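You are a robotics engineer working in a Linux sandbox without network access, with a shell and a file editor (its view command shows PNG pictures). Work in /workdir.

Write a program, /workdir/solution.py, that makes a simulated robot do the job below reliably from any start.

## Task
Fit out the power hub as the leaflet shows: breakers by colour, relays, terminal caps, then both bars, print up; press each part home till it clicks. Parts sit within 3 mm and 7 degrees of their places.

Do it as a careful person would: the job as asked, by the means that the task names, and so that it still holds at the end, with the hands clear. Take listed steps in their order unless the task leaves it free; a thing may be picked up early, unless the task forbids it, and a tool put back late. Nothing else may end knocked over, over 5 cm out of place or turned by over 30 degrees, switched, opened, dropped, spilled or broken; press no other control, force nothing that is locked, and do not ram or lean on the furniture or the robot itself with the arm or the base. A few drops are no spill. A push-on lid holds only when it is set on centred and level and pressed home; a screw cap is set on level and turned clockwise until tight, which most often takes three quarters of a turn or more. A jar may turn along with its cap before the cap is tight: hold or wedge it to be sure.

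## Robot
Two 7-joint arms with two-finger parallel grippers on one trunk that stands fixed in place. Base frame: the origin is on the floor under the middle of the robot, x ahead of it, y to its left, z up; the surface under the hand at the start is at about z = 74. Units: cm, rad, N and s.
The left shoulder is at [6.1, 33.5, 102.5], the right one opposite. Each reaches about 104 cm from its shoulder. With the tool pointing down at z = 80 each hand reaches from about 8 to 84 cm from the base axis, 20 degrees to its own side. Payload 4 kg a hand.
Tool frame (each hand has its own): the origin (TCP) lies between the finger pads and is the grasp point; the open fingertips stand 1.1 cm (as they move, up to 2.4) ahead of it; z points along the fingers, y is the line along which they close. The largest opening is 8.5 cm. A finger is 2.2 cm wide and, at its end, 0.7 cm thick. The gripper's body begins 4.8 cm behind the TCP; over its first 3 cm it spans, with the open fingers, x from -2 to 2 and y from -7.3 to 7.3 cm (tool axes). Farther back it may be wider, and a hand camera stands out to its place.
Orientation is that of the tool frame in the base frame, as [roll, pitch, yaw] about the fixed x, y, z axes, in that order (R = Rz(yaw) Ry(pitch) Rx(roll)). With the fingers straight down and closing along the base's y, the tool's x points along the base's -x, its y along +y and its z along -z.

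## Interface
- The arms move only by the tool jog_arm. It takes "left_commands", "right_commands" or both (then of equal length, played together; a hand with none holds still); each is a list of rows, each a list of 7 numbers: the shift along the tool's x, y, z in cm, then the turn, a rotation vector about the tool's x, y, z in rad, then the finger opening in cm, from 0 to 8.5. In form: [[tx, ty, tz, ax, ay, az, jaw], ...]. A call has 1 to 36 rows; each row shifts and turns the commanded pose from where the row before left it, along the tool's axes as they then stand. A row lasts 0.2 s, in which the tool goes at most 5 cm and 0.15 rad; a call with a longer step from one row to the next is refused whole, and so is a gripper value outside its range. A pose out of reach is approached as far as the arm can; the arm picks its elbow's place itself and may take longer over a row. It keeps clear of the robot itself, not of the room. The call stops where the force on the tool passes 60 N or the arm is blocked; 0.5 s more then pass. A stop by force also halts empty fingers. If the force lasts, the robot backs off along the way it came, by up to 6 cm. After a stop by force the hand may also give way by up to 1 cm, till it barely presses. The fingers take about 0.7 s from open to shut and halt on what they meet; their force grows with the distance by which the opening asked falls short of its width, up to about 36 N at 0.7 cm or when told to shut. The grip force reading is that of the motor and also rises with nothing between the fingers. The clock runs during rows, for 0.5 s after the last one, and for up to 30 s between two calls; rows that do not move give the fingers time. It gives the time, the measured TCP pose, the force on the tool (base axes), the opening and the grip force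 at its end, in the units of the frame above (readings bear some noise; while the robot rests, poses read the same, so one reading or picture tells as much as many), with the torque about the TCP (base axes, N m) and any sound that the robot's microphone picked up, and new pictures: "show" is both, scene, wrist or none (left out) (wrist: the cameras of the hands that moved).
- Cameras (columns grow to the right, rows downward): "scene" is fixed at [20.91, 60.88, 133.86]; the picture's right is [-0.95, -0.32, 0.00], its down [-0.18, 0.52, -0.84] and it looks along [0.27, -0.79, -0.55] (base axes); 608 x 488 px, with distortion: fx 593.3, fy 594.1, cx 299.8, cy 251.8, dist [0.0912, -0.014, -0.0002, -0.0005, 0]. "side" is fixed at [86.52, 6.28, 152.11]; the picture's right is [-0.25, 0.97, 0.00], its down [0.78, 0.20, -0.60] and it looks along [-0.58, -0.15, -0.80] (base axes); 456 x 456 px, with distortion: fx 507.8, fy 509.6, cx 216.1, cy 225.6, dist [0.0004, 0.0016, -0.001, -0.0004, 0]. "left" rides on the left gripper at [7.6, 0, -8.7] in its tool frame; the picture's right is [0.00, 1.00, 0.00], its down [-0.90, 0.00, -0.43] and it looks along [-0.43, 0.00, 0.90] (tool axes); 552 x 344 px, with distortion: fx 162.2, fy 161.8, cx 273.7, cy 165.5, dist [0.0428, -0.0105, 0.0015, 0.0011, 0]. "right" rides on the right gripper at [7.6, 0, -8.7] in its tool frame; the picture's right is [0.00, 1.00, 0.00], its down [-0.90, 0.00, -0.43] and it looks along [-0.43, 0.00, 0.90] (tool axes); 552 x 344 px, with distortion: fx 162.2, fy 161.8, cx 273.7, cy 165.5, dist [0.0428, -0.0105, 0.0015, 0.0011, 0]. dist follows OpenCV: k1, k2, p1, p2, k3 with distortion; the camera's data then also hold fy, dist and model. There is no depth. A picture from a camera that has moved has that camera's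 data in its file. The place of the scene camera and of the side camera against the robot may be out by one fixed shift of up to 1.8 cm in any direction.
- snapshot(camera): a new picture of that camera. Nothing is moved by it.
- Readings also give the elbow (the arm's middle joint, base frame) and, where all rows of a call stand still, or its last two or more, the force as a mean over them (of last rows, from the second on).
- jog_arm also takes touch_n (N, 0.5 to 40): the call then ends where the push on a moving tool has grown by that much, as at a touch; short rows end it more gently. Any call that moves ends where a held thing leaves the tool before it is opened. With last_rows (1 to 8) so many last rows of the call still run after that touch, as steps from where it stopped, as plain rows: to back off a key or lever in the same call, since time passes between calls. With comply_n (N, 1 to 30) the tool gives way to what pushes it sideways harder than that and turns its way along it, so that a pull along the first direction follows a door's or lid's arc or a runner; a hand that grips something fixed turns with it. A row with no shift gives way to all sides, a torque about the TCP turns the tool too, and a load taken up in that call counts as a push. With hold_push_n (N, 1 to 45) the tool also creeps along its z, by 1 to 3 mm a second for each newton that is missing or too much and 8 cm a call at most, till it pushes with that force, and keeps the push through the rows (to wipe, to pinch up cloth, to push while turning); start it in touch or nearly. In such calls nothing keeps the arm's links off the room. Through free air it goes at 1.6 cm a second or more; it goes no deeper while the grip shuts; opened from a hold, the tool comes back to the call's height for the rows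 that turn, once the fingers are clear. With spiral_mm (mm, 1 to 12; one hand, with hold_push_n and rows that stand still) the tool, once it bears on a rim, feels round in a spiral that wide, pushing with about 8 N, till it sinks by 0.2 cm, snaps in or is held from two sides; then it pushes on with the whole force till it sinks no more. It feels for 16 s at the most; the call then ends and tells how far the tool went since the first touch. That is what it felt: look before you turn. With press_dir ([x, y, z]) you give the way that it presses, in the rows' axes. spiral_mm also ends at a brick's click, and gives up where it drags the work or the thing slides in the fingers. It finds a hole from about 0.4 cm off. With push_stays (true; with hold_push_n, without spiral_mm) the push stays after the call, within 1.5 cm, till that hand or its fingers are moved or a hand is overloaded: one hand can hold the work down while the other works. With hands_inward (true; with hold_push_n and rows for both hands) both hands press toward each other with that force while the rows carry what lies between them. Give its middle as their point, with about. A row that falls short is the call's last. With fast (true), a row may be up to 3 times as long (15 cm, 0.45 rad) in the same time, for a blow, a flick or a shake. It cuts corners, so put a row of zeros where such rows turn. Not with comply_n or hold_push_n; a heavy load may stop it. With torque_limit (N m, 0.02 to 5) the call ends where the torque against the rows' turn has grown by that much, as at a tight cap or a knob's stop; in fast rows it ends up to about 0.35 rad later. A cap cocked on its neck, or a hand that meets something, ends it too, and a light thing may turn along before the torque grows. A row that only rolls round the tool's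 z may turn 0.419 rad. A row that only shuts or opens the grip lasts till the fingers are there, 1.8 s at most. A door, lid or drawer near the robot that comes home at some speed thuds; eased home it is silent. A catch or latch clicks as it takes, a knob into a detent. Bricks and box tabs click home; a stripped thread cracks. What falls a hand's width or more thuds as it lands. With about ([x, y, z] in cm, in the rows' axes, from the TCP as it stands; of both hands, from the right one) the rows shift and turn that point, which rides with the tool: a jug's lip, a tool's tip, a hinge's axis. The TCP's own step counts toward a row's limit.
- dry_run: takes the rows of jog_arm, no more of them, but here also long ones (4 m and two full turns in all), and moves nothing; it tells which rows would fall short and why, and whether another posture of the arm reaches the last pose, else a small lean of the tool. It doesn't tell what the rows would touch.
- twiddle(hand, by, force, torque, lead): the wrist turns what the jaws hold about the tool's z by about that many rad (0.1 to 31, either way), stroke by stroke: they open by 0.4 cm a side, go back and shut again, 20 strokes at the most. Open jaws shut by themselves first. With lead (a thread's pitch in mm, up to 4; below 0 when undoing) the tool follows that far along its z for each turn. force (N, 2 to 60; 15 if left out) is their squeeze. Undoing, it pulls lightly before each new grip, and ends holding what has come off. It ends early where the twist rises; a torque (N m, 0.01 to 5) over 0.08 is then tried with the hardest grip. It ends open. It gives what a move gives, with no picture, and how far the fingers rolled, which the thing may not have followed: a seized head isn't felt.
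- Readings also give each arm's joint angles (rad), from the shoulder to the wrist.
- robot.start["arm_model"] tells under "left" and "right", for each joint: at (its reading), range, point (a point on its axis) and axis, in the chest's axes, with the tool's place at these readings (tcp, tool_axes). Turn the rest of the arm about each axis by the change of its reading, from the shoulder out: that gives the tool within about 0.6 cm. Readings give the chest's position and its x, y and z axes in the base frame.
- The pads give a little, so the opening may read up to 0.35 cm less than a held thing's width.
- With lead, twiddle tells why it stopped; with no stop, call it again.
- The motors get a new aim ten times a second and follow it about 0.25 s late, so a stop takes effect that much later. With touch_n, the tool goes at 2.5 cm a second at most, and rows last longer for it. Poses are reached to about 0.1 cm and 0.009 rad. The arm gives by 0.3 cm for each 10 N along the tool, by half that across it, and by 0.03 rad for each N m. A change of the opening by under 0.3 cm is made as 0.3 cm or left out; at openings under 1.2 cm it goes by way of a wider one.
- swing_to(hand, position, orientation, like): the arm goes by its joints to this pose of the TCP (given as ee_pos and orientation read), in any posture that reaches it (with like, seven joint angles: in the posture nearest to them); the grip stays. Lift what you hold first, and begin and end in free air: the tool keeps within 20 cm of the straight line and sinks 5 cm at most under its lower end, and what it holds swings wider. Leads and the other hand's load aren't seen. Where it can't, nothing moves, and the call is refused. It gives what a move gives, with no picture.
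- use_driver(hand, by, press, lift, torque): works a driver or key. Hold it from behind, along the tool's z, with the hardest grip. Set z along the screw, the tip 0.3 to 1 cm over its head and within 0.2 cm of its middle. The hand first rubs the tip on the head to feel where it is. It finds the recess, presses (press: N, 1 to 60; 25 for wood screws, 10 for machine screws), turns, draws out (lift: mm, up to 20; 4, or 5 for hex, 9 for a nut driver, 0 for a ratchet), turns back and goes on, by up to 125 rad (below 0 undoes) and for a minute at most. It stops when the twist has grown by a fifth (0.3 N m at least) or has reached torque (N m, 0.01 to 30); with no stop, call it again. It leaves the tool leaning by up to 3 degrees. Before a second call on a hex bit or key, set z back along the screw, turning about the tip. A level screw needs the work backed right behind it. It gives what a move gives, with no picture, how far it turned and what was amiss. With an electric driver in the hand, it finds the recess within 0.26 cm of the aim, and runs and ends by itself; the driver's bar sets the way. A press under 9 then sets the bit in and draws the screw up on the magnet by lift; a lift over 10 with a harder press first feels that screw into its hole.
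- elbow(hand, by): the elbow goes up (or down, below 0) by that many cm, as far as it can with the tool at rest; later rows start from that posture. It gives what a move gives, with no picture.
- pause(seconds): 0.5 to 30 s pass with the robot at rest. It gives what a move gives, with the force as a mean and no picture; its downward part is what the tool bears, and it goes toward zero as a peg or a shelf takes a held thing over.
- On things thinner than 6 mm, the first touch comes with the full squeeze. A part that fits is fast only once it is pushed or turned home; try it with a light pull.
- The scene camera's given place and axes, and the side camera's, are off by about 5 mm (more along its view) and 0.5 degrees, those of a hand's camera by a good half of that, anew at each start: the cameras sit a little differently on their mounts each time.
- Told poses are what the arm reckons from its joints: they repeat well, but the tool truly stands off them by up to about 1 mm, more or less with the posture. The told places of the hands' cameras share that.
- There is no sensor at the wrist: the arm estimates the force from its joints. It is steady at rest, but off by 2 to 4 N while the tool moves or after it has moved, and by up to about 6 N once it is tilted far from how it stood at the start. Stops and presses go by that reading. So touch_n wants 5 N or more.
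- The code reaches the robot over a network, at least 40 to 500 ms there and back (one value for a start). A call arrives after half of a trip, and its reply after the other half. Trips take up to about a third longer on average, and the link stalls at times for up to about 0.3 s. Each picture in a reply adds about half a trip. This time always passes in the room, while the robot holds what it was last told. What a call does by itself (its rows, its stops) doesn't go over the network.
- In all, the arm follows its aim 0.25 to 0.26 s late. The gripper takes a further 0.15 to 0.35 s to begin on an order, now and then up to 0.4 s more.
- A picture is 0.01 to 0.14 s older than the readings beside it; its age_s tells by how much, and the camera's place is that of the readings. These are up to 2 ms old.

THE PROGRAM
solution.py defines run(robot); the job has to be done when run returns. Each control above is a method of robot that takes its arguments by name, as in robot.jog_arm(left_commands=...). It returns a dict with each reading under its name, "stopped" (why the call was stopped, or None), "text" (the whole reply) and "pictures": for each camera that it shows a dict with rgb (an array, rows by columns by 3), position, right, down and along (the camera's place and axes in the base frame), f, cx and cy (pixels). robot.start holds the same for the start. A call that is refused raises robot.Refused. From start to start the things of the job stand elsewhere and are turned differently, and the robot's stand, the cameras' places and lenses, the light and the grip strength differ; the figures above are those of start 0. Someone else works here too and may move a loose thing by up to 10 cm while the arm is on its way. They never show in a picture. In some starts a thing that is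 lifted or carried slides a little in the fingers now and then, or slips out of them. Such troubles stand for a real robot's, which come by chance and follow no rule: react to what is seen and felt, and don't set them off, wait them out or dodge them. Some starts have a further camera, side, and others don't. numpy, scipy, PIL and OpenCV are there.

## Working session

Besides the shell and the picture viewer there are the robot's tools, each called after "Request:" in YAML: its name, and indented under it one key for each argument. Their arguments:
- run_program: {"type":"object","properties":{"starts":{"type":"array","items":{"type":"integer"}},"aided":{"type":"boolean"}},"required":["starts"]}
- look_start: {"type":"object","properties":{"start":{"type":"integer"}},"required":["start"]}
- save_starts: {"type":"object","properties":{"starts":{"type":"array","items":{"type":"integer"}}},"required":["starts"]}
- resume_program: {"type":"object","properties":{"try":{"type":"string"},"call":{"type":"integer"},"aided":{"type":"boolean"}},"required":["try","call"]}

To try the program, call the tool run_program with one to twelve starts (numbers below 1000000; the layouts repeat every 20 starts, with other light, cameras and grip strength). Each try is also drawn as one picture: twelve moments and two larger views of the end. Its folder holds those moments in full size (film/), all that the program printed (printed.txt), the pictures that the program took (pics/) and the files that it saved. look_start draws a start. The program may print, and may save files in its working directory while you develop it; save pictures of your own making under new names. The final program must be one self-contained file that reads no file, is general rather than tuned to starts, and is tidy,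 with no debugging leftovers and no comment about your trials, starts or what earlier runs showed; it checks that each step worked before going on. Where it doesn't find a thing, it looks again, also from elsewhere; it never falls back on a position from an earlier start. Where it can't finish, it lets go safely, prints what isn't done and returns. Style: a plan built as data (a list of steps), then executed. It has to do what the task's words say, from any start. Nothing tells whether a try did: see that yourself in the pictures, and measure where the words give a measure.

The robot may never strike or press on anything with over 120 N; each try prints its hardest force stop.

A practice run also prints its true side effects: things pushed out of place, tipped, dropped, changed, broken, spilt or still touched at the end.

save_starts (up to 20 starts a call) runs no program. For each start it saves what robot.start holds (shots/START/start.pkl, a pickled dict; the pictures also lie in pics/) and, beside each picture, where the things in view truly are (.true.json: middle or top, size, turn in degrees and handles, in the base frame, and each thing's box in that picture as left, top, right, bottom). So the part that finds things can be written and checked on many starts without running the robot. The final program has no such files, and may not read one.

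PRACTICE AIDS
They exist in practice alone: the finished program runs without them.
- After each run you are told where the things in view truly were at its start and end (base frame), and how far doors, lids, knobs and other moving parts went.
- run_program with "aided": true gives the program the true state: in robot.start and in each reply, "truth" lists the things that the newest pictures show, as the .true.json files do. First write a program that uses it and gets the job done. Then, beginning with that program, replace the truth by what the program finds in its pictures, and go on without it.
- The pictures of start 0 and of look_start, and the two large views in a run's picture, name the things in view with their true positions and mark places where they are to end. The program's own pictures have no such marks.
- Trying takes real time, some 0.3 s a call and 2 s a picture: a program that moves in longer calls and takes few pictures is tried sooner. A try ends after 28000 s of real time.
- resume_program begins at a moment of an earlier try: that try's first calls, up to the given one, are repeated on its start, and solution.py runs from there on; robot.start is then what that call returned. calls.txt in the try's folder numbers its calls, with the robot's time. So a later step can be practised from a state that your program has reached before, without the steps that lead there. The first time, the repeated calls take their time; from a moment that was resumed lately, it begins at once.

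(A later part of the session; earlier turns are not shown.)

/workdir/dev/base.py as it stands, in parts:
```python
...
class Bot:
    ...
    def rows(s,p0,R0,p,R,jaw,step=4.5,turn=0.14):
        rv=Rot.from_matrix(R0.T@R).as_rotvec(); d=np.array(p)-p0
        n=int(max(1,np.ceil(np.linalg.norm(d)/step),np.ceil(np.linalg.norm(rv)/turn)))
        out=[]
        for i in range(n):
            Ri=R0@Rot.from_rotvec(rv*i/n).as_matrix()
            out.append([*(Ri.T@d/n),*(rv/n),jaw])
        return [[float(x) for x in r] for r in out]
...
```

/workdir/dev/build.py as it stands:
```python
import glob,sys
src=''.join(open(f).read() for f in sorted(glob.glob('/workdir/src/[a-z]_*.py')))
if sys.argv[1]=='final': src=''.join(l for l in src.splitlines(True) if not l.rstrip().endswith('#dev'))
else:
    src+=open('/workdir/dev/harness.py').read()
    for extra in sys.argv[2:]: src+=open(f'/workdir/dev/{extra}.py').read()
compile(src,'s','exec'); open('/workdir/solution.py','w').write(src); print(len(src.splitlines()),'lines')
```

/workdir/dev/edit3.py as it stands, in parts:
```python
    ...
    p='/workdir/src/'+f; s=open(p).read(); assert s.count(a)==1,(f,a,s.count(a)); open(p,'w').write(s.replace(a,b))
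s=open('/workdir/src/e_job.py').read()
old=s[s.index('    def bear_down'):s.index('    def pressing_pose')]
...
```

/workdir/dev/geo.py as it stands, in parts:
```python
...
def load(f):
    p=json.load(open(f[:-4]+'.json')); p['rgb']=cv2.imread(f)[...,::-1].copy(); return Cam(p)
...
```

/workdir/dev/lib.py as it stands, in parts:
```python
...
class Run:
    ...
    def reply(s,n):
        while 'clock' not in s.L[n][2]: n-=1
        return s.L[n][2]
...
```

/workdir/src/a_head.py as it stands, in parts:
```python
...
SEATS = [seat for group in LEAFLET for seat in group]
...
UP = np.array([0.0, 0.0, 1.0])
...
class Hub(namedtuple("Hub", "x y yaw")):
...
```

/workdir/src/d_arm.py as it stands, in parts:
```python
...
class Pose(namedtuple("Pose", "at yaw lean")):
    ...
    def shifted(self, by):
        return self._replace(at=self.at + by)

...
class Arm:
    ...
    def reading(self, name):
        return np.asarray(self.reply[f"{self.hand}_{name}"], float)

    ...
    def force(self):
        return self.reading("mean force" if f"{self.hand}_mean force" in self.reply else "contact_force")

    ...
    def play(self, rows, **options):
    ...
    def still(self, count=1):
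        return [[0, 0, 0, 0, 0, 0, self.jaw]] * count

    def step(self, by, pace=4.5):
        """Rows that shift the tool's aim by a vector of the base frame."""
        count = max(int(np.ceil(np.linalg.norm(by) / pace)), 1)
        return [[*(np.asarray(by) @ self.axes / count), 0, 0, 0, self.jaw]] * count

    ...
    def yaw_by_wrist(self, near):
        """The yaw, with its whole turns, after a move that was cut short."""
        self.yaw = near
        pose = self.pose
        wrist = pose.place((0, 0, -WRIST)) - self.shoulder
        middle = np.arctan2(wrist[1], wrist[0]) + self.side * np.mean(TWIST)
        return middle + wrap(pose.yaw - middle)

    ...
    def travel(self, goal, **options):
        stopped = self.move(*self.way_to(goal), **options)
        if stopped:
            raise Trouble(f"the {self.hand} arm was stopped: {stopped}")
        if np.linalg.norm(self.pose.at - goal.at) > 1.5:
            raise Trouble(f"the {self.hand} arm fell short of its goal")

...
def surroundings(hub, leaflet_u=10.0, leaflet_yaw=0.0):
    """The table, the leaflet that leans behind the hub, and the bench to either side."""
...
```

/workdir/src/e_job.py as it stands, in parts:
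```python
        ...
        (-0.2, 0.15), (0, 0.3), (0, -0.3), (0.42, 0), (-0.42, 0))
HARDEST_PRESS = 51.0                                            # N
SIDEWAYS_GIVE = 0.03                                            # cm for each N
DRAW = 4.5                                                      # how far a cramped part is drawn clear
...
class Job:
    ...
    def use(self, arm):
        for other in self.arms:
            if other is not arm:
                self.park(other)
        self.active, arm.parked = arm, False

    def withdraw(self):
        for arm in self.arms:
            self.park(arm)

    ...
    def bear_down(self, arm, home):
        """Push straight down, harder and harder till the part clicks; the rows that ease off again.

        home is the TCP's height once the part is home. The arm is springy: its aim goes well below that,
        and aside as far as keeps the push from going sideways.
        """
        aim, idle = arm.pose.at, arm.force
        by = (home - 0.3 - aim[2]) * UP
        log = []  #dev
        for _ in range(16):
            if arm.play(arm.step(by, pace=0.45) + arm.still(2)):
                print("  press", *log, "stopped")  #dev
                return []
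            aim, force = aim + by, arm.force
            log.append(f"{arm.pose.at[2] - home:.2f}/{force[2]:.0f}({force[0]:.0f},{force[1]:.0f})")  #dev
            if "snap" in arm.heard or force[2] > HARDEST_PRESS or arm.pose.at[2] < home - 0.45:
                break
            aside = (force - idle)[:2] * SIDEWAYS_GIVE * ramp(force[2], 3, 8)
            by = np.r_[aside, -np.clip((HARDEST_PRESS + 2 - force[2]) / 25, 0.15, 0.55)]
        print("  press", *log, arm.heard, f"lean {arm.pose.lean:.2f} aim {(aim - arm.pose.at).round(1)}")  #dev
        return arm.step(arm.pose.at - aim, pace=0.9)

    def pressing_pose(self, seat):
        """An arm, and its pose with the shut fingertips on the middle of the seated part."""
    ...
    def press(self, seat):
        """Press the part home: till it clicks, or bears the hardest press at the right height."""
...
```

```bash
cd /workdir/dev; python3 - <<'E'
import pickle,numpy as np,collections
from scipy.spatial.transform import Rotation as Ro
for d in ('176','188','183'):
    L=pickle.load(open(f'../runs/021_start{d}/log.pkl','rb'))
    print(d,collections.Counter(r['stopped'].split('): ')[1][:40] for n,name,k,r in L if r.get('stopped')))
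    out=[];aim=None;prev=None
    for n,name,k,r in L:
        if name!='jog_arm': continue
        h='left' if 'left_commands' in k else 'right'; rows=np.array(k[h+'_commands']); ax=Ro.from_euler('xyz',r[h+'_orientation']).as_matrix()
        pos=np.array(r[h+'_ee_pos']); 
        if r[h+'_contact_force'][2]<1.5 and not r['stopped'] or aim is None: aim=pos; prev=r; continue
        before=aim; aim=aim+ax@rows[:,:3].sum(0)
        if r['stopped']:
            out.append(f"{np.linalg.norm(before-pos):.1f}>{np.linalg.norm(aim-pos):.1f}r{r['stopped'][15]}/{len(rows)}:{prev[h+'_contact_force'][2]:.0f}>{r[h+'_contact_force'][2]:.0f}"); aim=pos
        prev=r
    print(' '.join(out))
print([r['text'] for n,name,k,r in L if r.get('stopped')][0][:330])
E
```

```text
176 Counter({'the arm was blocked; the commanded pose ': 23})
4.1>4.3r3/3:48>7 3.6>4.0r3/3:43>5 3.7>4.2r3/3:42>5 3.7>4.2r4/4:41>5 3.8>4.2r4/4:42>5 4.2>4.4r3/3:50>4 4.2>4.4r3/3:51>6 4.1>4.3r3/3:49>5 4.1>4.3r3/3:48>4 3.8>4.2r4/4:42>4 3.8>4.3r4/4:38>5 6.4>6.8r4/4:29>4 4.2>4.5r3/3:46>2 3.1>3.7r4/4:26>-0 3.7>4.3r4/4:40>5 4.1>4.3r3/3:49>5 3.7>4.2r4/4:42>2 3.8>4.4r4/4:36>5 3.8>4.3r4/4:40>3 4.1>4.4r3/3:48>4 3.7>4.3r4/4:38>4 3.4>3.9r4/4:32>-0 3.7>4.3r4/4:41>1
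188 Counter({'the arm was blocked; the commanded pose ': 15, 'the held thing left the tool; the comman': 1})
5.5>25.8r3/20:-2>-1 4.2>4.4r3/3:51>4 4.1>4.3r3/3:50>4 4.1>4.3r3/3:47>5 4.2>4.4r3/3:47>5 3.6>4.2r4/4:39>3 4.2>4.3r3/3:50>5 4.2>4.4r3/3:51>4 4.2>4.4r3/3:51>5 3.6>4.1r4/4:41>4 3.6>4.2r4/4:38>5 4.2>4.7r4/4:38>6 3.7>4.2r4/4:39>3 4.1>4.3r3/3:48>3 4.1>4.4r3/3:48>2 4.1>4.4r3/3:47>4
183 Counter({'the arm was blocked; the commanded pose ': 1})
4.2>4.4r3/3:50>3
clock: 442.4
left_ee_pos: [42.04, 41.04, 104.98]
left_orientation: [-3.14, 0.0, -2.648]
left_contact_force: [0.9, 1.8, -1.8]
left_mean force: [0.08, 1.7, -1.82]
left_ft_torque: [-0.27, 0.14, -0.17]
left_finger_gap: 0.0
left_gripper_force: 48.4
left_joint angles: [-0.747, 0.208, -0.637, 1.66, 0.124, 1.316, 2.737]
left_elbow: [11.
```

```bash
cd /workdir/dev; python3 - <<'E'
import pickle,numpy as np
L=pickle.load(open(f'../runs/021_start176/log.pkl','rb'))
sn=[n for n,name,k,r in L if 'snap' in r['text'].split('heard:')[-1] and 'heard:' in r['text']]
print(sn)
for n,name,k,r in L[sn[-1]-1:sn[-1]+3]: print(n,name,r['left_ee_pos'],r['right_ee_pos'],r['left_orientation'],r['right_orientation'])
E
grep "^cal" ../runs/021_start176/log.txt; sed -n "$(python3 -c "print(1)")p" ../runs/021_start176/calls.txt; wc -l ../runs/021_start176/calls.txt
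cat > push1.py <<'E'

def _run(robot):
    job = Job(robot); job.hub = Hub(72.5, -6.0, 0.0); job.room = surroundings(job.hub); job.fitted = list(SEATS)
    for a, hb in zip(job.arms, HUBS):
        a.hub = Hub(*hb); a.yaw = a.yaw_by_wrist(0.0); a.jaw = 0.0
    job.withdraw()
    for seat in (SEATS[11], SEATS[10], SEATS[12]):
      for opts in ({}, {'dir': 1}, {'dir': 1, 'comply_n': 4}):
        arm, pose = job.pressing_pose(seat); job.use(arm); arm.travel(pose.shifted(1.6 * UP))
        arm.play(arm.step(-1.9 * UP, pace=0.45) + arm.still(2))
        o = dict(opts); line = f'{seat.colour} {seat.u} {arm.hand} lean {pose.lean:.2f} {opts} '
        if o.pop('dir', 0): o['press_dir'] = (-UP @ arm.axes).round(3).tolist()
        for F in (25, 45):
            t = arm.reply['clock']
            try: st = arm.play(arm.still(12), hold_push_n=F, **o)
            except robot.Refused as e: line += f' REF {e}'; break
            line += f"\n   {F}: {(arm.pose.at - pose.at).round(2)} F {arm.force} cf {arm.reading('contact_force')} t {arm.reply['clock'] - t:.1f} {st and st[:60]} {[x[:150] for x in arm.reply['text'].split(chr(10)) if not x.startswith(('left_', 'right_', 'chest', 'clock'))]}"
        arm.play(arm.still(3)); line += f'\n   after {arm.force}'
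        arm.play(arm.step(1.5 * UP) + arm.still(2)); line += f' up1.5: {(arm.pose.at - pose.at).round(2)} {arm.force}'
        if arm.force[2] > 5: arm.play(arm.step(4 * UP))
        print(line)
E
```

```text
[35, 49, 63, 77, 90, 107, 125, 140, 156, 171, 296, 317, 334, 350, 367, 382]
382 jog_arm [41.86, 41.02, 104.78] [69.44, -9.8, 82.93] [3.141, 0.005, -2.642] [3.135, -0.003, 1.573]
383 jog_arm [41.91, 41.02, 104.76] [69.33, -9.89, 84.38] [3.141, 0.005, -2.642] [-3.141, -0.002, 1.574]
384 jog_arm [41.9, 41.02, 104.76] [69.51, -9.81, 84.49] [3.141, 0.005, -2.642] [-3.141, 0.0, 1.574]
385 jog_arm [41.89, 41.02, 104.77] [69.53, -9.75, 82.93] [3.141, 0.005, -2.642] [-3.141, 0.0, 1.574]
cal left [ 0.293  0.383 -0.26  -0.001  0.     0.004] [ 7.2518e+01 -5.9370e+00 -2.0000e-03] [1.01 1.   1.  ]
cal right [ 0.177 -0.124  0.119 -0.003 -0.001  0.002] [ 7.2463e+01 -6.0300e+00  2.0000e-03] [0.96 1.   1.03]
1 3.6 s swing_to
640 ../runs/021_start176/calls.txt
```

```bash
cd /workdir; sed -i '1i HUBS = [(72.518, -5.937, -0.002), (72.463, -6.03, 0.002)]' dev/push1.py; sed -i '1i\\' dev/push1.py; python3 dev/build.py dev push1
```

```text
1965 lines
```

Request:
resume_program:
  try: "021_start176"
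  call: 384

```text
start 176: the program ran to its end; ended at 1056 s after 62 calls; force stops 0; side effects: none; picture: runs/022_start176/film.png
truly, at the start (base frame, cm): relay middle [79.4, 19.7, 76.5], turned 8.0 degrees; relay middle [71.1, -25.5, 76.5], turned -13.0 degrees; orange breaker middle [69.9, 18.4, 76.4], turned 8.0 degrees; green breaker middle [53.9, -21.6, 76.4], turned -13.0 degrees; orange breaker middle [58.0, 16.8, 76.4], turned 8.0 degrees; yellow breaker middle [61.7, -23.3, 76.4], turned -13.0 degrees; green breaker middle [50.0, -20.7, 76.4], turned -13.0 degrees; yellow breaker middle [62.0, 17.3, 76.4], turned 8.0 degrees; orange breaker middle [65.6, -24.2, 76.4], turned -13.0 degrees; green breaker middle [65.9, 17.9, 76.4], turned 8.0 degrees; orange breaker middle [73.8, 18.9, 76.4], turned 8.0 degrees; yellow breaker middle [57.8, -22.5, 76.4], turned -13.0 degrees; black terminal cap middle [48.4, -9.3, 75.0], turned 109.0 degrees; retaining bar middle [53.5, -6.6, 74.5], turned -98.0 degrees; red terminal cap middle [52.1, 6.7, 75.0], turned -17.0 degrees; retaining bar middle [61.1, -0.1, 74.5], turned -83.0 degrees
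truly, at the end (base frame, cm): relay middle [69.5, 0.2, 77.8], turned -90.0 degrees; relay middle [75.5, 0.2, 77.8], turned 90.0 degrees; orange breaker middle [69.5, -5.0, 77.7], turned -90.0 degrees; green breaker middle [69.5, -14.6, 77.7], turned 90.0 degrees; orange breaker middle [75.5, -12.2, 77.7], turned -90.0 degrees; yellow breaker middle [69.5, -12.2, 77.7], turned 90.0 degrees; green breaker middle [75.5, -9.8, 77.7], turned 90.0 degrees; yellow breaker middle [75.5, -5.0, 77.7], turned -90.0 degrees; orange breaker middle [69.5, -9.8, 77.7], turned 91.0 degrees; green breaker middle [69.5, -7.4, 77.7], turned -89.0 degrees; orange breaker middle [75.5, -7.4, 77.7], turned 91.0 degrees; yellow breaker middle [75.5, -14.6, 77.7], turned 90.0 degrees; black terminal cap middle [69.5, 4.3, 78.2], turned 113.0 degrees; retaining bar middle [69.5, -9.8, 80.0], turned -90.0 degrees; red terminal cap middle [75.5, 4.3, 78.2], turned -18.0 degrees; retaining bar middle [75.5, -9.8, 80.0], turned -90.0 degrees
 calls 62 clock 1055.2
```

```bash
cd /workdir; cut -c1-230 runs/022_start176/log.txt
```

```text
    ! 1 None ['stops so far: 8']
    ! 2 None ['stops so far: 8']
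    ! 3 None ['stops so far: 8']
    ! 4 None ['stops so far: 8']
    ! 5 None ['stops so far: 8']
    ! 6 None ['stops so far: 8']
    ! 7 None ['stops so far: 8']
    ! 8 None ['stops so far: 8']
    ! 9 None ['stops so far: 8']
blue -3.0 right lean -0.20 {} 
   25: [ 0.25 -0.13  0.07] F [-8.18 -8.24 21.6 ] cf [-9.  -9.1 23.6] t 3.3 None ["right joints allow a turn about the tool's z of: [4.363, -2.094]", 'stops so far: 8']
   45: [ 0.26 -0.1   0.05] F [-17.17 -16.66  40.18] cf [-18.2 -17.7  42.6] t 3.6 None ["right joints allow a turn about the tool's z of: [4.363, -2.094]", 'stops so far: 8']
   after [-18.09 -17.65  42.5 ] up1.5: [ 0.31 -0.05  0.05] [ -9.73 -11.9   24.07]
    ! 10 None ['stops so far: 8']
    ! 11 None ['stops so far: 8']
    ! 12 None ['stops so far: 8']
    ! 13 None ['stops so far: 8']
    ! 14 None ['stops so far: 8']
    ! 15 None ['stops so far: 8']
    ! 16 None ['stops so far: 8']
blue -3.0 right lean -0.20 {'dir': 1} 
   25: [ 0.03 -0.03  0.07] F [-7.55 -6.87 22.59] cf [-8.5 -7.5 25.8] t 3.4 None ["right joints allow a turn about the tool's z of: [4.363, -2.094]", 'stops so far: 8']
   45: [ 0.02 -0.03  0.06] F [-15.82 -11.63  42.63] cf [-16.9 -12.2  45.1] t 3.3 None ["right joints allow a turn about the tool's z of: [4.363, -2.094]", 'stops so far: 8']
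   after [-16.79 -12.19  45.22] up1.5: [ 0.03 -0.04  0.07] [-9.71 -7.83 24.99]
    ! 17 None ['stops so far: 8']
    ! 18 None ['stops so far: 8']
    ! 19 None ['stops so far: 8']
    ! 20 stopped in row 12 (right hand): the arm was blocked; the commanded pose is now the measured one ['stops so far: 9', 'stopped in row 12 (right hand): the arm was blocked; the commanded pose is now the measured one']
    ! 21 None ['stops so far: 9']
    ! 22 None ['stops so far: 9']
blue -3.0 right lean -0.20 {'dir': 1, 'comply_n': 4} 
   25: [-0.   -0.04  0.08] F [-3.01 -3.08 22.31] cf [-2.1 -2.8 25.2] t 3.6 None ["right joints allow a turn about the tool's z of: [4.363, -2.094]", 'stops so far: 8']
   45: [-0.05 -0.12  0.07] F [-3.36 -3.12 41.5 ] cf [-1.6 -3.2  4. ] t 3.9 stopped in row 12 (right hand): the arm was blocked; the com ["right joints allow a turn about the tool's z of: [4.363, -2.094]", 'stops so far: 9', 'stopp
   after [-1.24 -2.5   3.14] up1.5: [-0.01 -0.02  1.46] [ 0.63 -1.76  0.3 ]
    ! 23 None ['stops so far: 9']
    ! 24 None ['stops so far: 9']
    ! 25 None ['stops so far: 9']
    ! 26 None ['stops so far: 9']
    ! 27 None ['stops so far: 9']
    ! 28 None ['stops so far: 9']
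    ! 29 None ['stops so far: 9']
blue 3.0 right lean -0.30 {} 
   25: [0.29 0.1  0.07] F [-10.74  -4.42  19.92] cf [-12.4  -5.2  22. ] t 3.3 None ["right joints allow a turn about the tool's z of: [2.793, -3.84]", 'stops so far: 9']
   45: [0.88 0.23 0.14] F [-19.74  -7.9   37.95] cf [-20.1  -7.8  41. ] t 3.4 None ["right joints allow a turn about the tool's z of: [2.618, -3.84]", 'stops so far: 9']
   after [-20.21  -7.89  40.95] up1.5: [0.96 0.26 0.15] [-11.08  -2.96  24.07]
    ! 30 None ['stops so far: 9']
    ! 31 None ['stops so far: 9']
    ! 32 None ['stops so far: 9']
    ! 33 None ['stops so far: 9']
    ! 34 None ['stops so far: 9']
    ! 35 None ['stops so far: 9']
    ! 36 None ['stops so far: 9']
blue 3.0 right lean -0.30 {'dir': 1} 
   25: [ 0.03 -0.01  0.22] F [-7.53 -5.67 22.39] cf [-8.4 -6.  24.8] t 3.3 None ["right joints allow a turn about the tool's z of: [2.793, -3.84]", 'stops so far: 9']
   45: [ 0.02 -0.01  0.21] F [-17.68 -10.75  42.24] cf [-19.3 -11.4  45.6] t 3.5 None ["right joints allow a turn about the tool's z of: [2.793, -3.84]", 'stops so far: 9']
   after [-19.25 -11.57  45.51] up1.5: [0.05 0.   0.21] [-12.04  -7.89  28.67]
    ! 37 None ['stops so far: 9']
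    ! 38 None ['stops so far: 9']
    ! 39 None ['stops so far: 9']
    ! 40 stopped in row 12 (right hand): the arm was blocked; the commanded pose is now the measured one ['stops so far: 10', 'stopped in row 12 (right hand): the arm was blocked; the commanded pose is now the measured one']
    ! 41 None ['stops so far: 10']
    ! 42 None ['stops so far: 10']
blue 3.0 right lean -0.30 {'dir': 1, 'comply_n': 4} 
   25: [-0.17 -0.05  0.06] F [-3.8  -3.78 21.7 ] cf [-0.9 -1.5 25. ] t 3.4 None ["right joints allow a turn about the tool's z of: [2.793, -3.84]", 'stops so far: 9']
   45: [-0.18 -0.05  0.08] F [-2.12 -2.93 40.96] cf [ 0.5 -2.6  3.8] t 4.0 stopped in row 12 (right hand): the arm was blocked; the com ["right joints allow a turn about the tool's z of: [2.793, -3.84]", 'stops so far: 10', 'stopp
   after [ 0.32 -2.62  4.17] up1.5: [-0.12 -0.07  1.42] [ 1.66 -1.02  1.06]
    ! 43 None ['stops so far: 10']
    ! 44 None ['stops so far: 10']
    ! 45 None ['stops so far: 10']
    ! 46 None ['stops so far: 10']
    ! 47 None ['stops so far: 10']
    ! 48 None ['stops so far: 10']
    ! 49 None ['stops so far: 10']
red 3.0 right lean -0.35 {} 
   25: [0.53 0.22 0.05] F [-8.98 -4.25 19.71] cf [-10.4  -5.   22.6] t 3.4 None ["right joints allow a turn about the tool's z of: [2.618, -3.84]", 'stops so far: 10']
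   45: [ 2.04  0.   -1.92] F [-11.65  -7.96  33.  ] cf [-17.5 -11.8  41.3] t 3.5 None ["right joints allow a turn about the tool's z of: [2.618, -3.84]", 'stops so far: 10']
   after [-17.43 -11.75  41.27] up1.5: [ 2.09  0.02 -1.91] [-10.49  -7.83  24.57]
    ! 50 None ['stops so far: 10']
    ! 51 None ['stops so far: 10']
    ! 52 None ['stops so far: 10']
    ! 53 None ['stops so far: 10']
    ! 54 None ['stops so far: 10']
    ! 55 None ['stops so far: 10']
    ! 56 None ['stops so far: 10']
red 3.0 right lean -0.35 {'dir': 1} 
   25: [-0.    0.02  0.04] F [-9.4  -7.34 22.19] cf [-10.7  -8.2  25. ] t 3.5 None ["right joints allow a turn about the tool's z of: [2.618, -3.84]", 'stops so far: 10']
   45: [0.01 0.06 0.02] F [-18.58 -12.68  41.8 ] cf [-19.7 -13.4  44.7] t 3.3 None ["right joints allow a turn about the tool's z of: [2.618, -3.84]", 'stops so far: 10']
   after [-19.64 -13.38  44.65] up1.5: [0.04 0.08 0.03] [-11.04  -8.74  28.74]
    ! 57 None ['stops so far: 10']
    ! 58 None ['stops so far: 10']
    ! 59 None ['stops so far: 10']
    ! 60 stopped in row 12 (right hand): the arm was blocked; the commanded pose is now the measured one ['stops so far: 11', 'stopped in row 12 (right hand): the arm was blocked; the commanded pose is now the measured one']
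    ! 61 None ['stops so far: 11']
    ! 62 None ['stops so far: 11']
red 3.0 right lean -0.35 {'dir': 1, 'comply_n': 4} 
   25: [-0.05  0.02  0.04] F [-2.82 -3.75 21.42] cf [-0.6 -2.1 24.1] t 3.4 None ["right joints allow a turn about the tool's z of: [2.618, -3.84]", 'stops so far: 10']
   45: [-0.02  0.01  0.12] F [-3.4  -4.06 41.  ] cf [ 0.7 -1.7  4.3] t 3.9 stopped in row 12 (right hand): the arm was blocked; the com ["right joints allow a turn about the tool's z of: [2.618, -4.014]", 'stops so far: 11', 'stop
   after [ 0.59 -1.75  4.  ] up1.5: [-0.02  0.01  1.41] [ 2.06 -1.24  0.21]
```

```bash
cd /workdir; cat > dev/edit4.py <<'E'
def sub(f,a,b):
    p='/workdir/src/'+f; s=open(p).read(); assert s.count(a)==1,(f,a,s.count(a)); open(p,'w').write(s.replace(a,b))
sub('e_job.py','''            by = np.r_[aside, -np.clip((HARDEST_PRESS + 2 - force[2]) / 25, 0.15, 0.55)]
''','''            by, lead = np.r_[aside, -np.clip((HARDEST_PRESS + 2 - force[2]) / 25, 0.15, 0.55)], aim - arm.pose.at
            if np.linalg.norm(lead + by) > LONGEST_LEAD:
                by = lead * min((HARDEST_PRESS + 1) / max(force[2], 1) - 1, 1.0)
''')
sub('e_job.py','''HARDEST_PRESS = 51.0                                            # N
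''','''HARDEST_PRESS = 48.0                                            # N
LONGEST_LEAD = 3.8                                              # of the aim; a call that ends with more is the last
''')
sub('e_job.py','''                print("  press", *log, "stopped")  #dev''','''                print("  press", *log, "stopped", arm.force, arm.heard, arm.reply["stopped"][:50])  #dev''')
E
python3 dev/edit4.py; cat > dev/push2.py <<'E'

HUBS = [(72.518, -5.937, -0.002), (72.463, -6.03, 0.002)]
def _run(robot):
    job = Job(robot); job.hub = Hub(72.5, -6.0, 0.0); job.room = surroundings(job.hub); job.fitted = list(SEATS)
    for a, hb in zip(job.arms, HUBS):
        a.hub = Hub(*hb); a.yaw = a.yaw_by_wrist(0.0); a.jaw = 0.0
    job.withdraw()
    for first in job.arms:
      job.use(first)
      for seat in SEATS[10:]:
        try: job.press(seat)
        except Trouble as t: print('Could not', seat, t)
        print('  ^', seat, job.active.hand)
E
python3 dev/build.py dev push2; awk '/== Seat\(colour=.white., u=-3.0/{p=1} p{print; n++} n>12{exit}' runs/020_start179/log.txt | cut -c1-200; grep "^cal" runs/020_start179/log.txt
```

```text
1958 lines
== Seat(colour='white', u=-3.0, v=-3.8)
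  look left 0.97 moved [0.04 0.04 0.  ] -0.0 at [44.06  6.82 74.5 ] yaw 0.8 rack 0.0
  grip gap 1.6 off [-0.04 -0.03  0.01] F [-0.42 -1.13 -0.33] lean 0.00>0.00 yaw 1.58>1.57 cost 5.6
  gripped 0.93 [-0.02  0.03 -0.01] turn [ 0.    -0.001  0.006]
    ! 643 None ['heard: thud']
  DROPPED at [51.8  3.6 87. ]
Could not yet fit the white bar at -3.8 cm in the near row: DROPPED
  spots [52.  4. 76.] [(1.3, array([45. ,  6.6])), (0.9, array([57.8,  8.7])), (0.8, array([57.8, -0.3])), (0.8, array([57.8,  6.3]))]
  inspect left 4 at [45.   6.6 76.3] score 0.85 [44.99  6.65 74.8 ] tilt 90 foot 74.00 []
== Seat(colour='white', u=-3.0, v=-3.8)
Could not yet fit the white bar at -3.8 cm in the near row: the white part can't be gripped
loose whi:9.00:45.0,6.7,-190 whi:0.26:76.4,-13.6,41
racks [(array([55.5, 27.5, 75. ]), np.float64(65.3), np.float64(14.1)), (array([ 53.3, -16.3,  75. ]), np.float64(94.1), np.float64(14.1))]
cal left [0.167 0.162 0.147 0.004 0.005 0.004] [ 6.2414e+01  4.0740e+00 -3.0000e-03] [0.98 1.01 1.  ]
cal right [-0.021  0.039  0.316  0.001  0.004  0.003] [ 6.2628e+01  4.1330e+00 -2.0000e-03] [0.97 1.01 1.02]
```

Request:
resume_program:
  try: "021_start176"
  call: 384

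```text
start 176: the program ran to its end; ended at 1148 s after 120 calls; force stops 0; side effects: none; picture: runs/023_start176/film.png
truly, at the start (base frame, cm): relay middle [79.4, 19.7, 76.5], turned 8.0 degrees; relay middle [71.1, -25.5, 76.5], turned -13.0 degrees; orange breaker middle [69.9, 18.4, 76.4], turned 8.0 degrees; green breaker middle [53.9, -21.6, 76.4], turned -13.0 degrees; orange breaker middle [58.0, 16.8, 76.4], turned 8.0 degrees; yellow breaker middle [61.7, -23.3, 76.4], turned -13.0 degrees; green breaker middle [50.0, -20.7, 76.4], turned -13.0 degrees; yellow breaker middle [62.0, 17.3, 76.4], turned 8.0 degrees; orange breaker middle [65.6, -24.2, 76.4], turned -13.0 degrees; green breaker middle [65.9, 17.9, 76.4], turned 8.0 degrees; orange breaker middle [73.8, 18.9, 76.4], turned 8.0 degrees; yellow breaker middle [57.8, -22.5, 76.4], turned -13.0 degrees; black terminal cap middle [48.4, -9.3, 75.0], turned 109.0 degrees; retaining bar middle [53.5, -6.6, 74.5], turned -98.0 degrees; red terminal cap middle [52.1, 6.7, 75.0], turned -17.0 degrees; retaining bar middle [61.1, -0.1, 74.5], turned -83.0 degrees
truly, at the end (base frame, cm): relay middle [69.5, 0.2, 77.8], turned -90.0 degrees; relay middle [75.5, 0.2, 77.8], turned 90.0 degrees; orange breaker middle [69.5, -5.0, 77.7], turned -90.0 degrees; green breaker middle [69.5, -14.6, 77.7], turned 90.0 degrees; orange breaker middle [75.5, -12.2, 77.7], turned -90.0 degrees; yellow breaker middle [69.5, -12.2, 77.7], turned 90.0 degrees; green breaker middle [75.5, -9.8, 77.7], turned 90.0 degrees; yellow breaker middle [75.5, -5.0, 77.7], turned -90.0 degrees; orange breaker middle [69.5, -9.8, 77.7], turned 91.0 degrees; green breaker middle [69.5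, -7.4, 77.7], turned -89.0 degrees; orange breaker middle [75.5, -7.4, 77.7], turned 91.0 degrees; yellow breaker middle [75.5, -14.6, 77.7], turned 90.0 degrees; black terminal cap middle [69.5, 4.3, 78.2], turned 114.0 degrees; retaining bar middle [69.5, -9.8, 80.0], turned -90.0 degrees; red terminal cap middle [75.5, 4.3, 78.2], turned -18.0 degrees; retaining bar middle [75.5, -9.8, 80.0], turned -90.0 degrees
Could not Seat(colour='white', u=3.0, v=-3.8) the part didn't click home
Could not Seat(colour='blue', u=3.0, v=6.2) the part didn't click home
Could not Seat(colour='red', u=3.0, v=10.3) the part didn't click home
 calls 120 clock 1147.5
```

```bash
cd /workdir; grep "press\|\^\|Could" runs/023_start176/log.txt | sed 's/\([-0-9.]*\/[0-9]*([-0-9,]*) \)\{3\}//' | cut -c1-230
```

```text
  press -0.07/19(-5,2) -0.08/23(-5,2) -0.08/29(-7,3) -0.07/33(-5,2) stopped [-8.02  3.92 49.97] [] stopped in row 6 (left hand): the arm was blocked;
  ^ Seat(colour='blue', u=3.0, v=6.2) left
  press -0.10/20(-4,1) -0.11/27(-5,2) -0.12/32(-4,1) -0.09/39(-4,2) stopped [-4.53  2.04 48.43] [] stopped in row 5 (left hand): the arm was blocked;
  ^ Seat(colour='blue', u=-3.0, v=6.2) left
  press -0.08/18(-3,2) -0.08/23(-3,2) -0.12/29(-4,3) -0.12/34(-2,2) stopped [-3.37  2.26 49.24] [] stopped in row 6 (left hand): the arm was blocked;
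  ^ Seat(colour='red', u=3.0, v=10.3) left
  press -0.13/20(-3,2) -0.14/27(-4,3) -0.14/32(-4,3) -0.14/38(-5,3) stopped [-4.96  4.28 49.23] [] stopped in row 5 (left hand): the arm was blocked;
  ^ Seat(colour='black', u=-3.0, v=10.3) left
  press -0.03/17(-3,2) -0.02/22(-3,3) -0.02/26(-3,2) stopped [-3.57  3.38 30.83] [] stopped in row 4 (left hand): the arm was blocked;
Could not Seat(colour='white', u=3.0, v=-3.8) the part didn't click home
  ^ Seat(colour='white', u=3.0, v=-3.8) left
  press -0.06/20(-5,3) -0.06/24(-3,2) -0.06/29(-4,3) -0.06/34(-3,2) stopped [-6.89  3.25 49.16] [] stopped in row 6 (left hand): the arm was blocked;
  ^ Seat(colour='white', u=-3.0, v=-3.8) left
  press 0.05/22(-3,-2) 0.05/28(-2,-3) 0.07/33(-3,-4) stopped [-2.17 -3.04 38.13] [] stopped in row 4 (right hand): the arm was blocked
Could not Seat(colour='blue', u=3.0, v=6.2) the part didn't click home
  ^ Seat(colour='blue', u=3.0, v=6.2) right
  press 0.05/24(-3,-3) 0.04/30(-3,-4) 0.04/36(-2,-3) 0.04/41(-2,-4) stopped [-2.29 -3.03 48.92] [] stopped in row 4 (right hand): the arm was blocked
  ^ Seat(colour='blue', u=-3.0, v=6.2) right
  press 0.05/21(-2,-4) 0.04/26(-1,-3) 0.04/31(-2,-3) stopped [-0.06 -2.55 35.32] [] stopped in row 4 (right hand): the arm was blocked
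Could not Seat(colour='red', u=3.0, v=10.3) the part didn't click home
  ^ Seat(colour='red', u=3.0, v=10.3) right
  press 0.03/22(-2,-4) 0.03/29(-3,-5) 0.02/34(-1,-4) 0.02/40(-3,-4) stopped [-3.61 -3.91 49.08] [] stopped in row 4 (right hand): the arm was blocked
  ^ Seat(colour='black', u=-3.0, v=10.3) right
  press 0.05/23(-1,-3) 0.05/29(-1,-4) 0.05/34(0,-3) 0.06/40(0,-3) stopped [-0.72 -3.1  47.79] [] stopped in row 4 (right hand): the arm was blocked
  ^ Seat(colour='white', u=3.0, v=-3.8) right
  press 0.04/26(-3,-4) 0.04/33(-3,-4) 0.04/39(-2,-2) 0.04/45(-2,-4) 0.04/49(-4,-4) [] lean 0.02 aim [-0.6 -0.1 -3.9]
  ^ Seat(colour='white', u=-3.0, v=-3.8) right
```

```bash
cd /workdir; ls; ls runs | tail -20; wc -l src/*.py; grep -n "LONGEST_LEAD\|HARDEST_PRESS\|SIDEWAYS_GIVE" src/*.py
```

```text
dev
pics
runs
shots
solution.py
src
start0
v
018_start204
018_start205
018_start206
018_start207
018_start208
018_start209
019_start170
019_start172
019_start174
019_start176
019_start177
019_start179
020_start170
020_start176
020_start179
021_start176
021_start183
021_start188
022_start176
023_start176
   94 src/a_head.py
  207 src/b_hub.py
  367 src/c_parts.py
  165 src/c_stray.py
  443 src/d_arm.py
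  626 src/e_job.py
 1902 total
src/e_job.py:14:HARDEST_PRESS = 48.0                                            # N
src/e_job.py:15:LONGEST_LEAD = 3.8                                              # of the aim; a call that ends with more is the last
src/e_job.py:16:SIDEWAYS_GIVE = 0.03                                            # cm for each N
src/e_job.py:430:            if "snap" in arm.heard or force[2] > HARDEST_PRESS or arm.pose.at[2] < home - 0.45:
src/e_job.py:432:            aside = (force - idle)[:2] * SIDEWAYS_GIVE * ramp(force[2], 3, 8)
src/e_job.py:433:            by, lead = np.r_[aside, -np.clip((HARDEST_PRESS + 2 - force[2]) / 25, 0.15, 0.55)], aim - arm.pose.at
src/e_job.py:434:            if np.linalg.norm(lead + by) > LONGEST_LEAD:
src/e_job.py:435:                by = lead * min((HARDEST_PRESS + 1) / max(force[2], 1) - 1, 1.0)
src/e_job.py:466:        if "snap" not in arm.heard and (abs(proud) > 0.25 or force < HARDEST_PRESS - 8):
```

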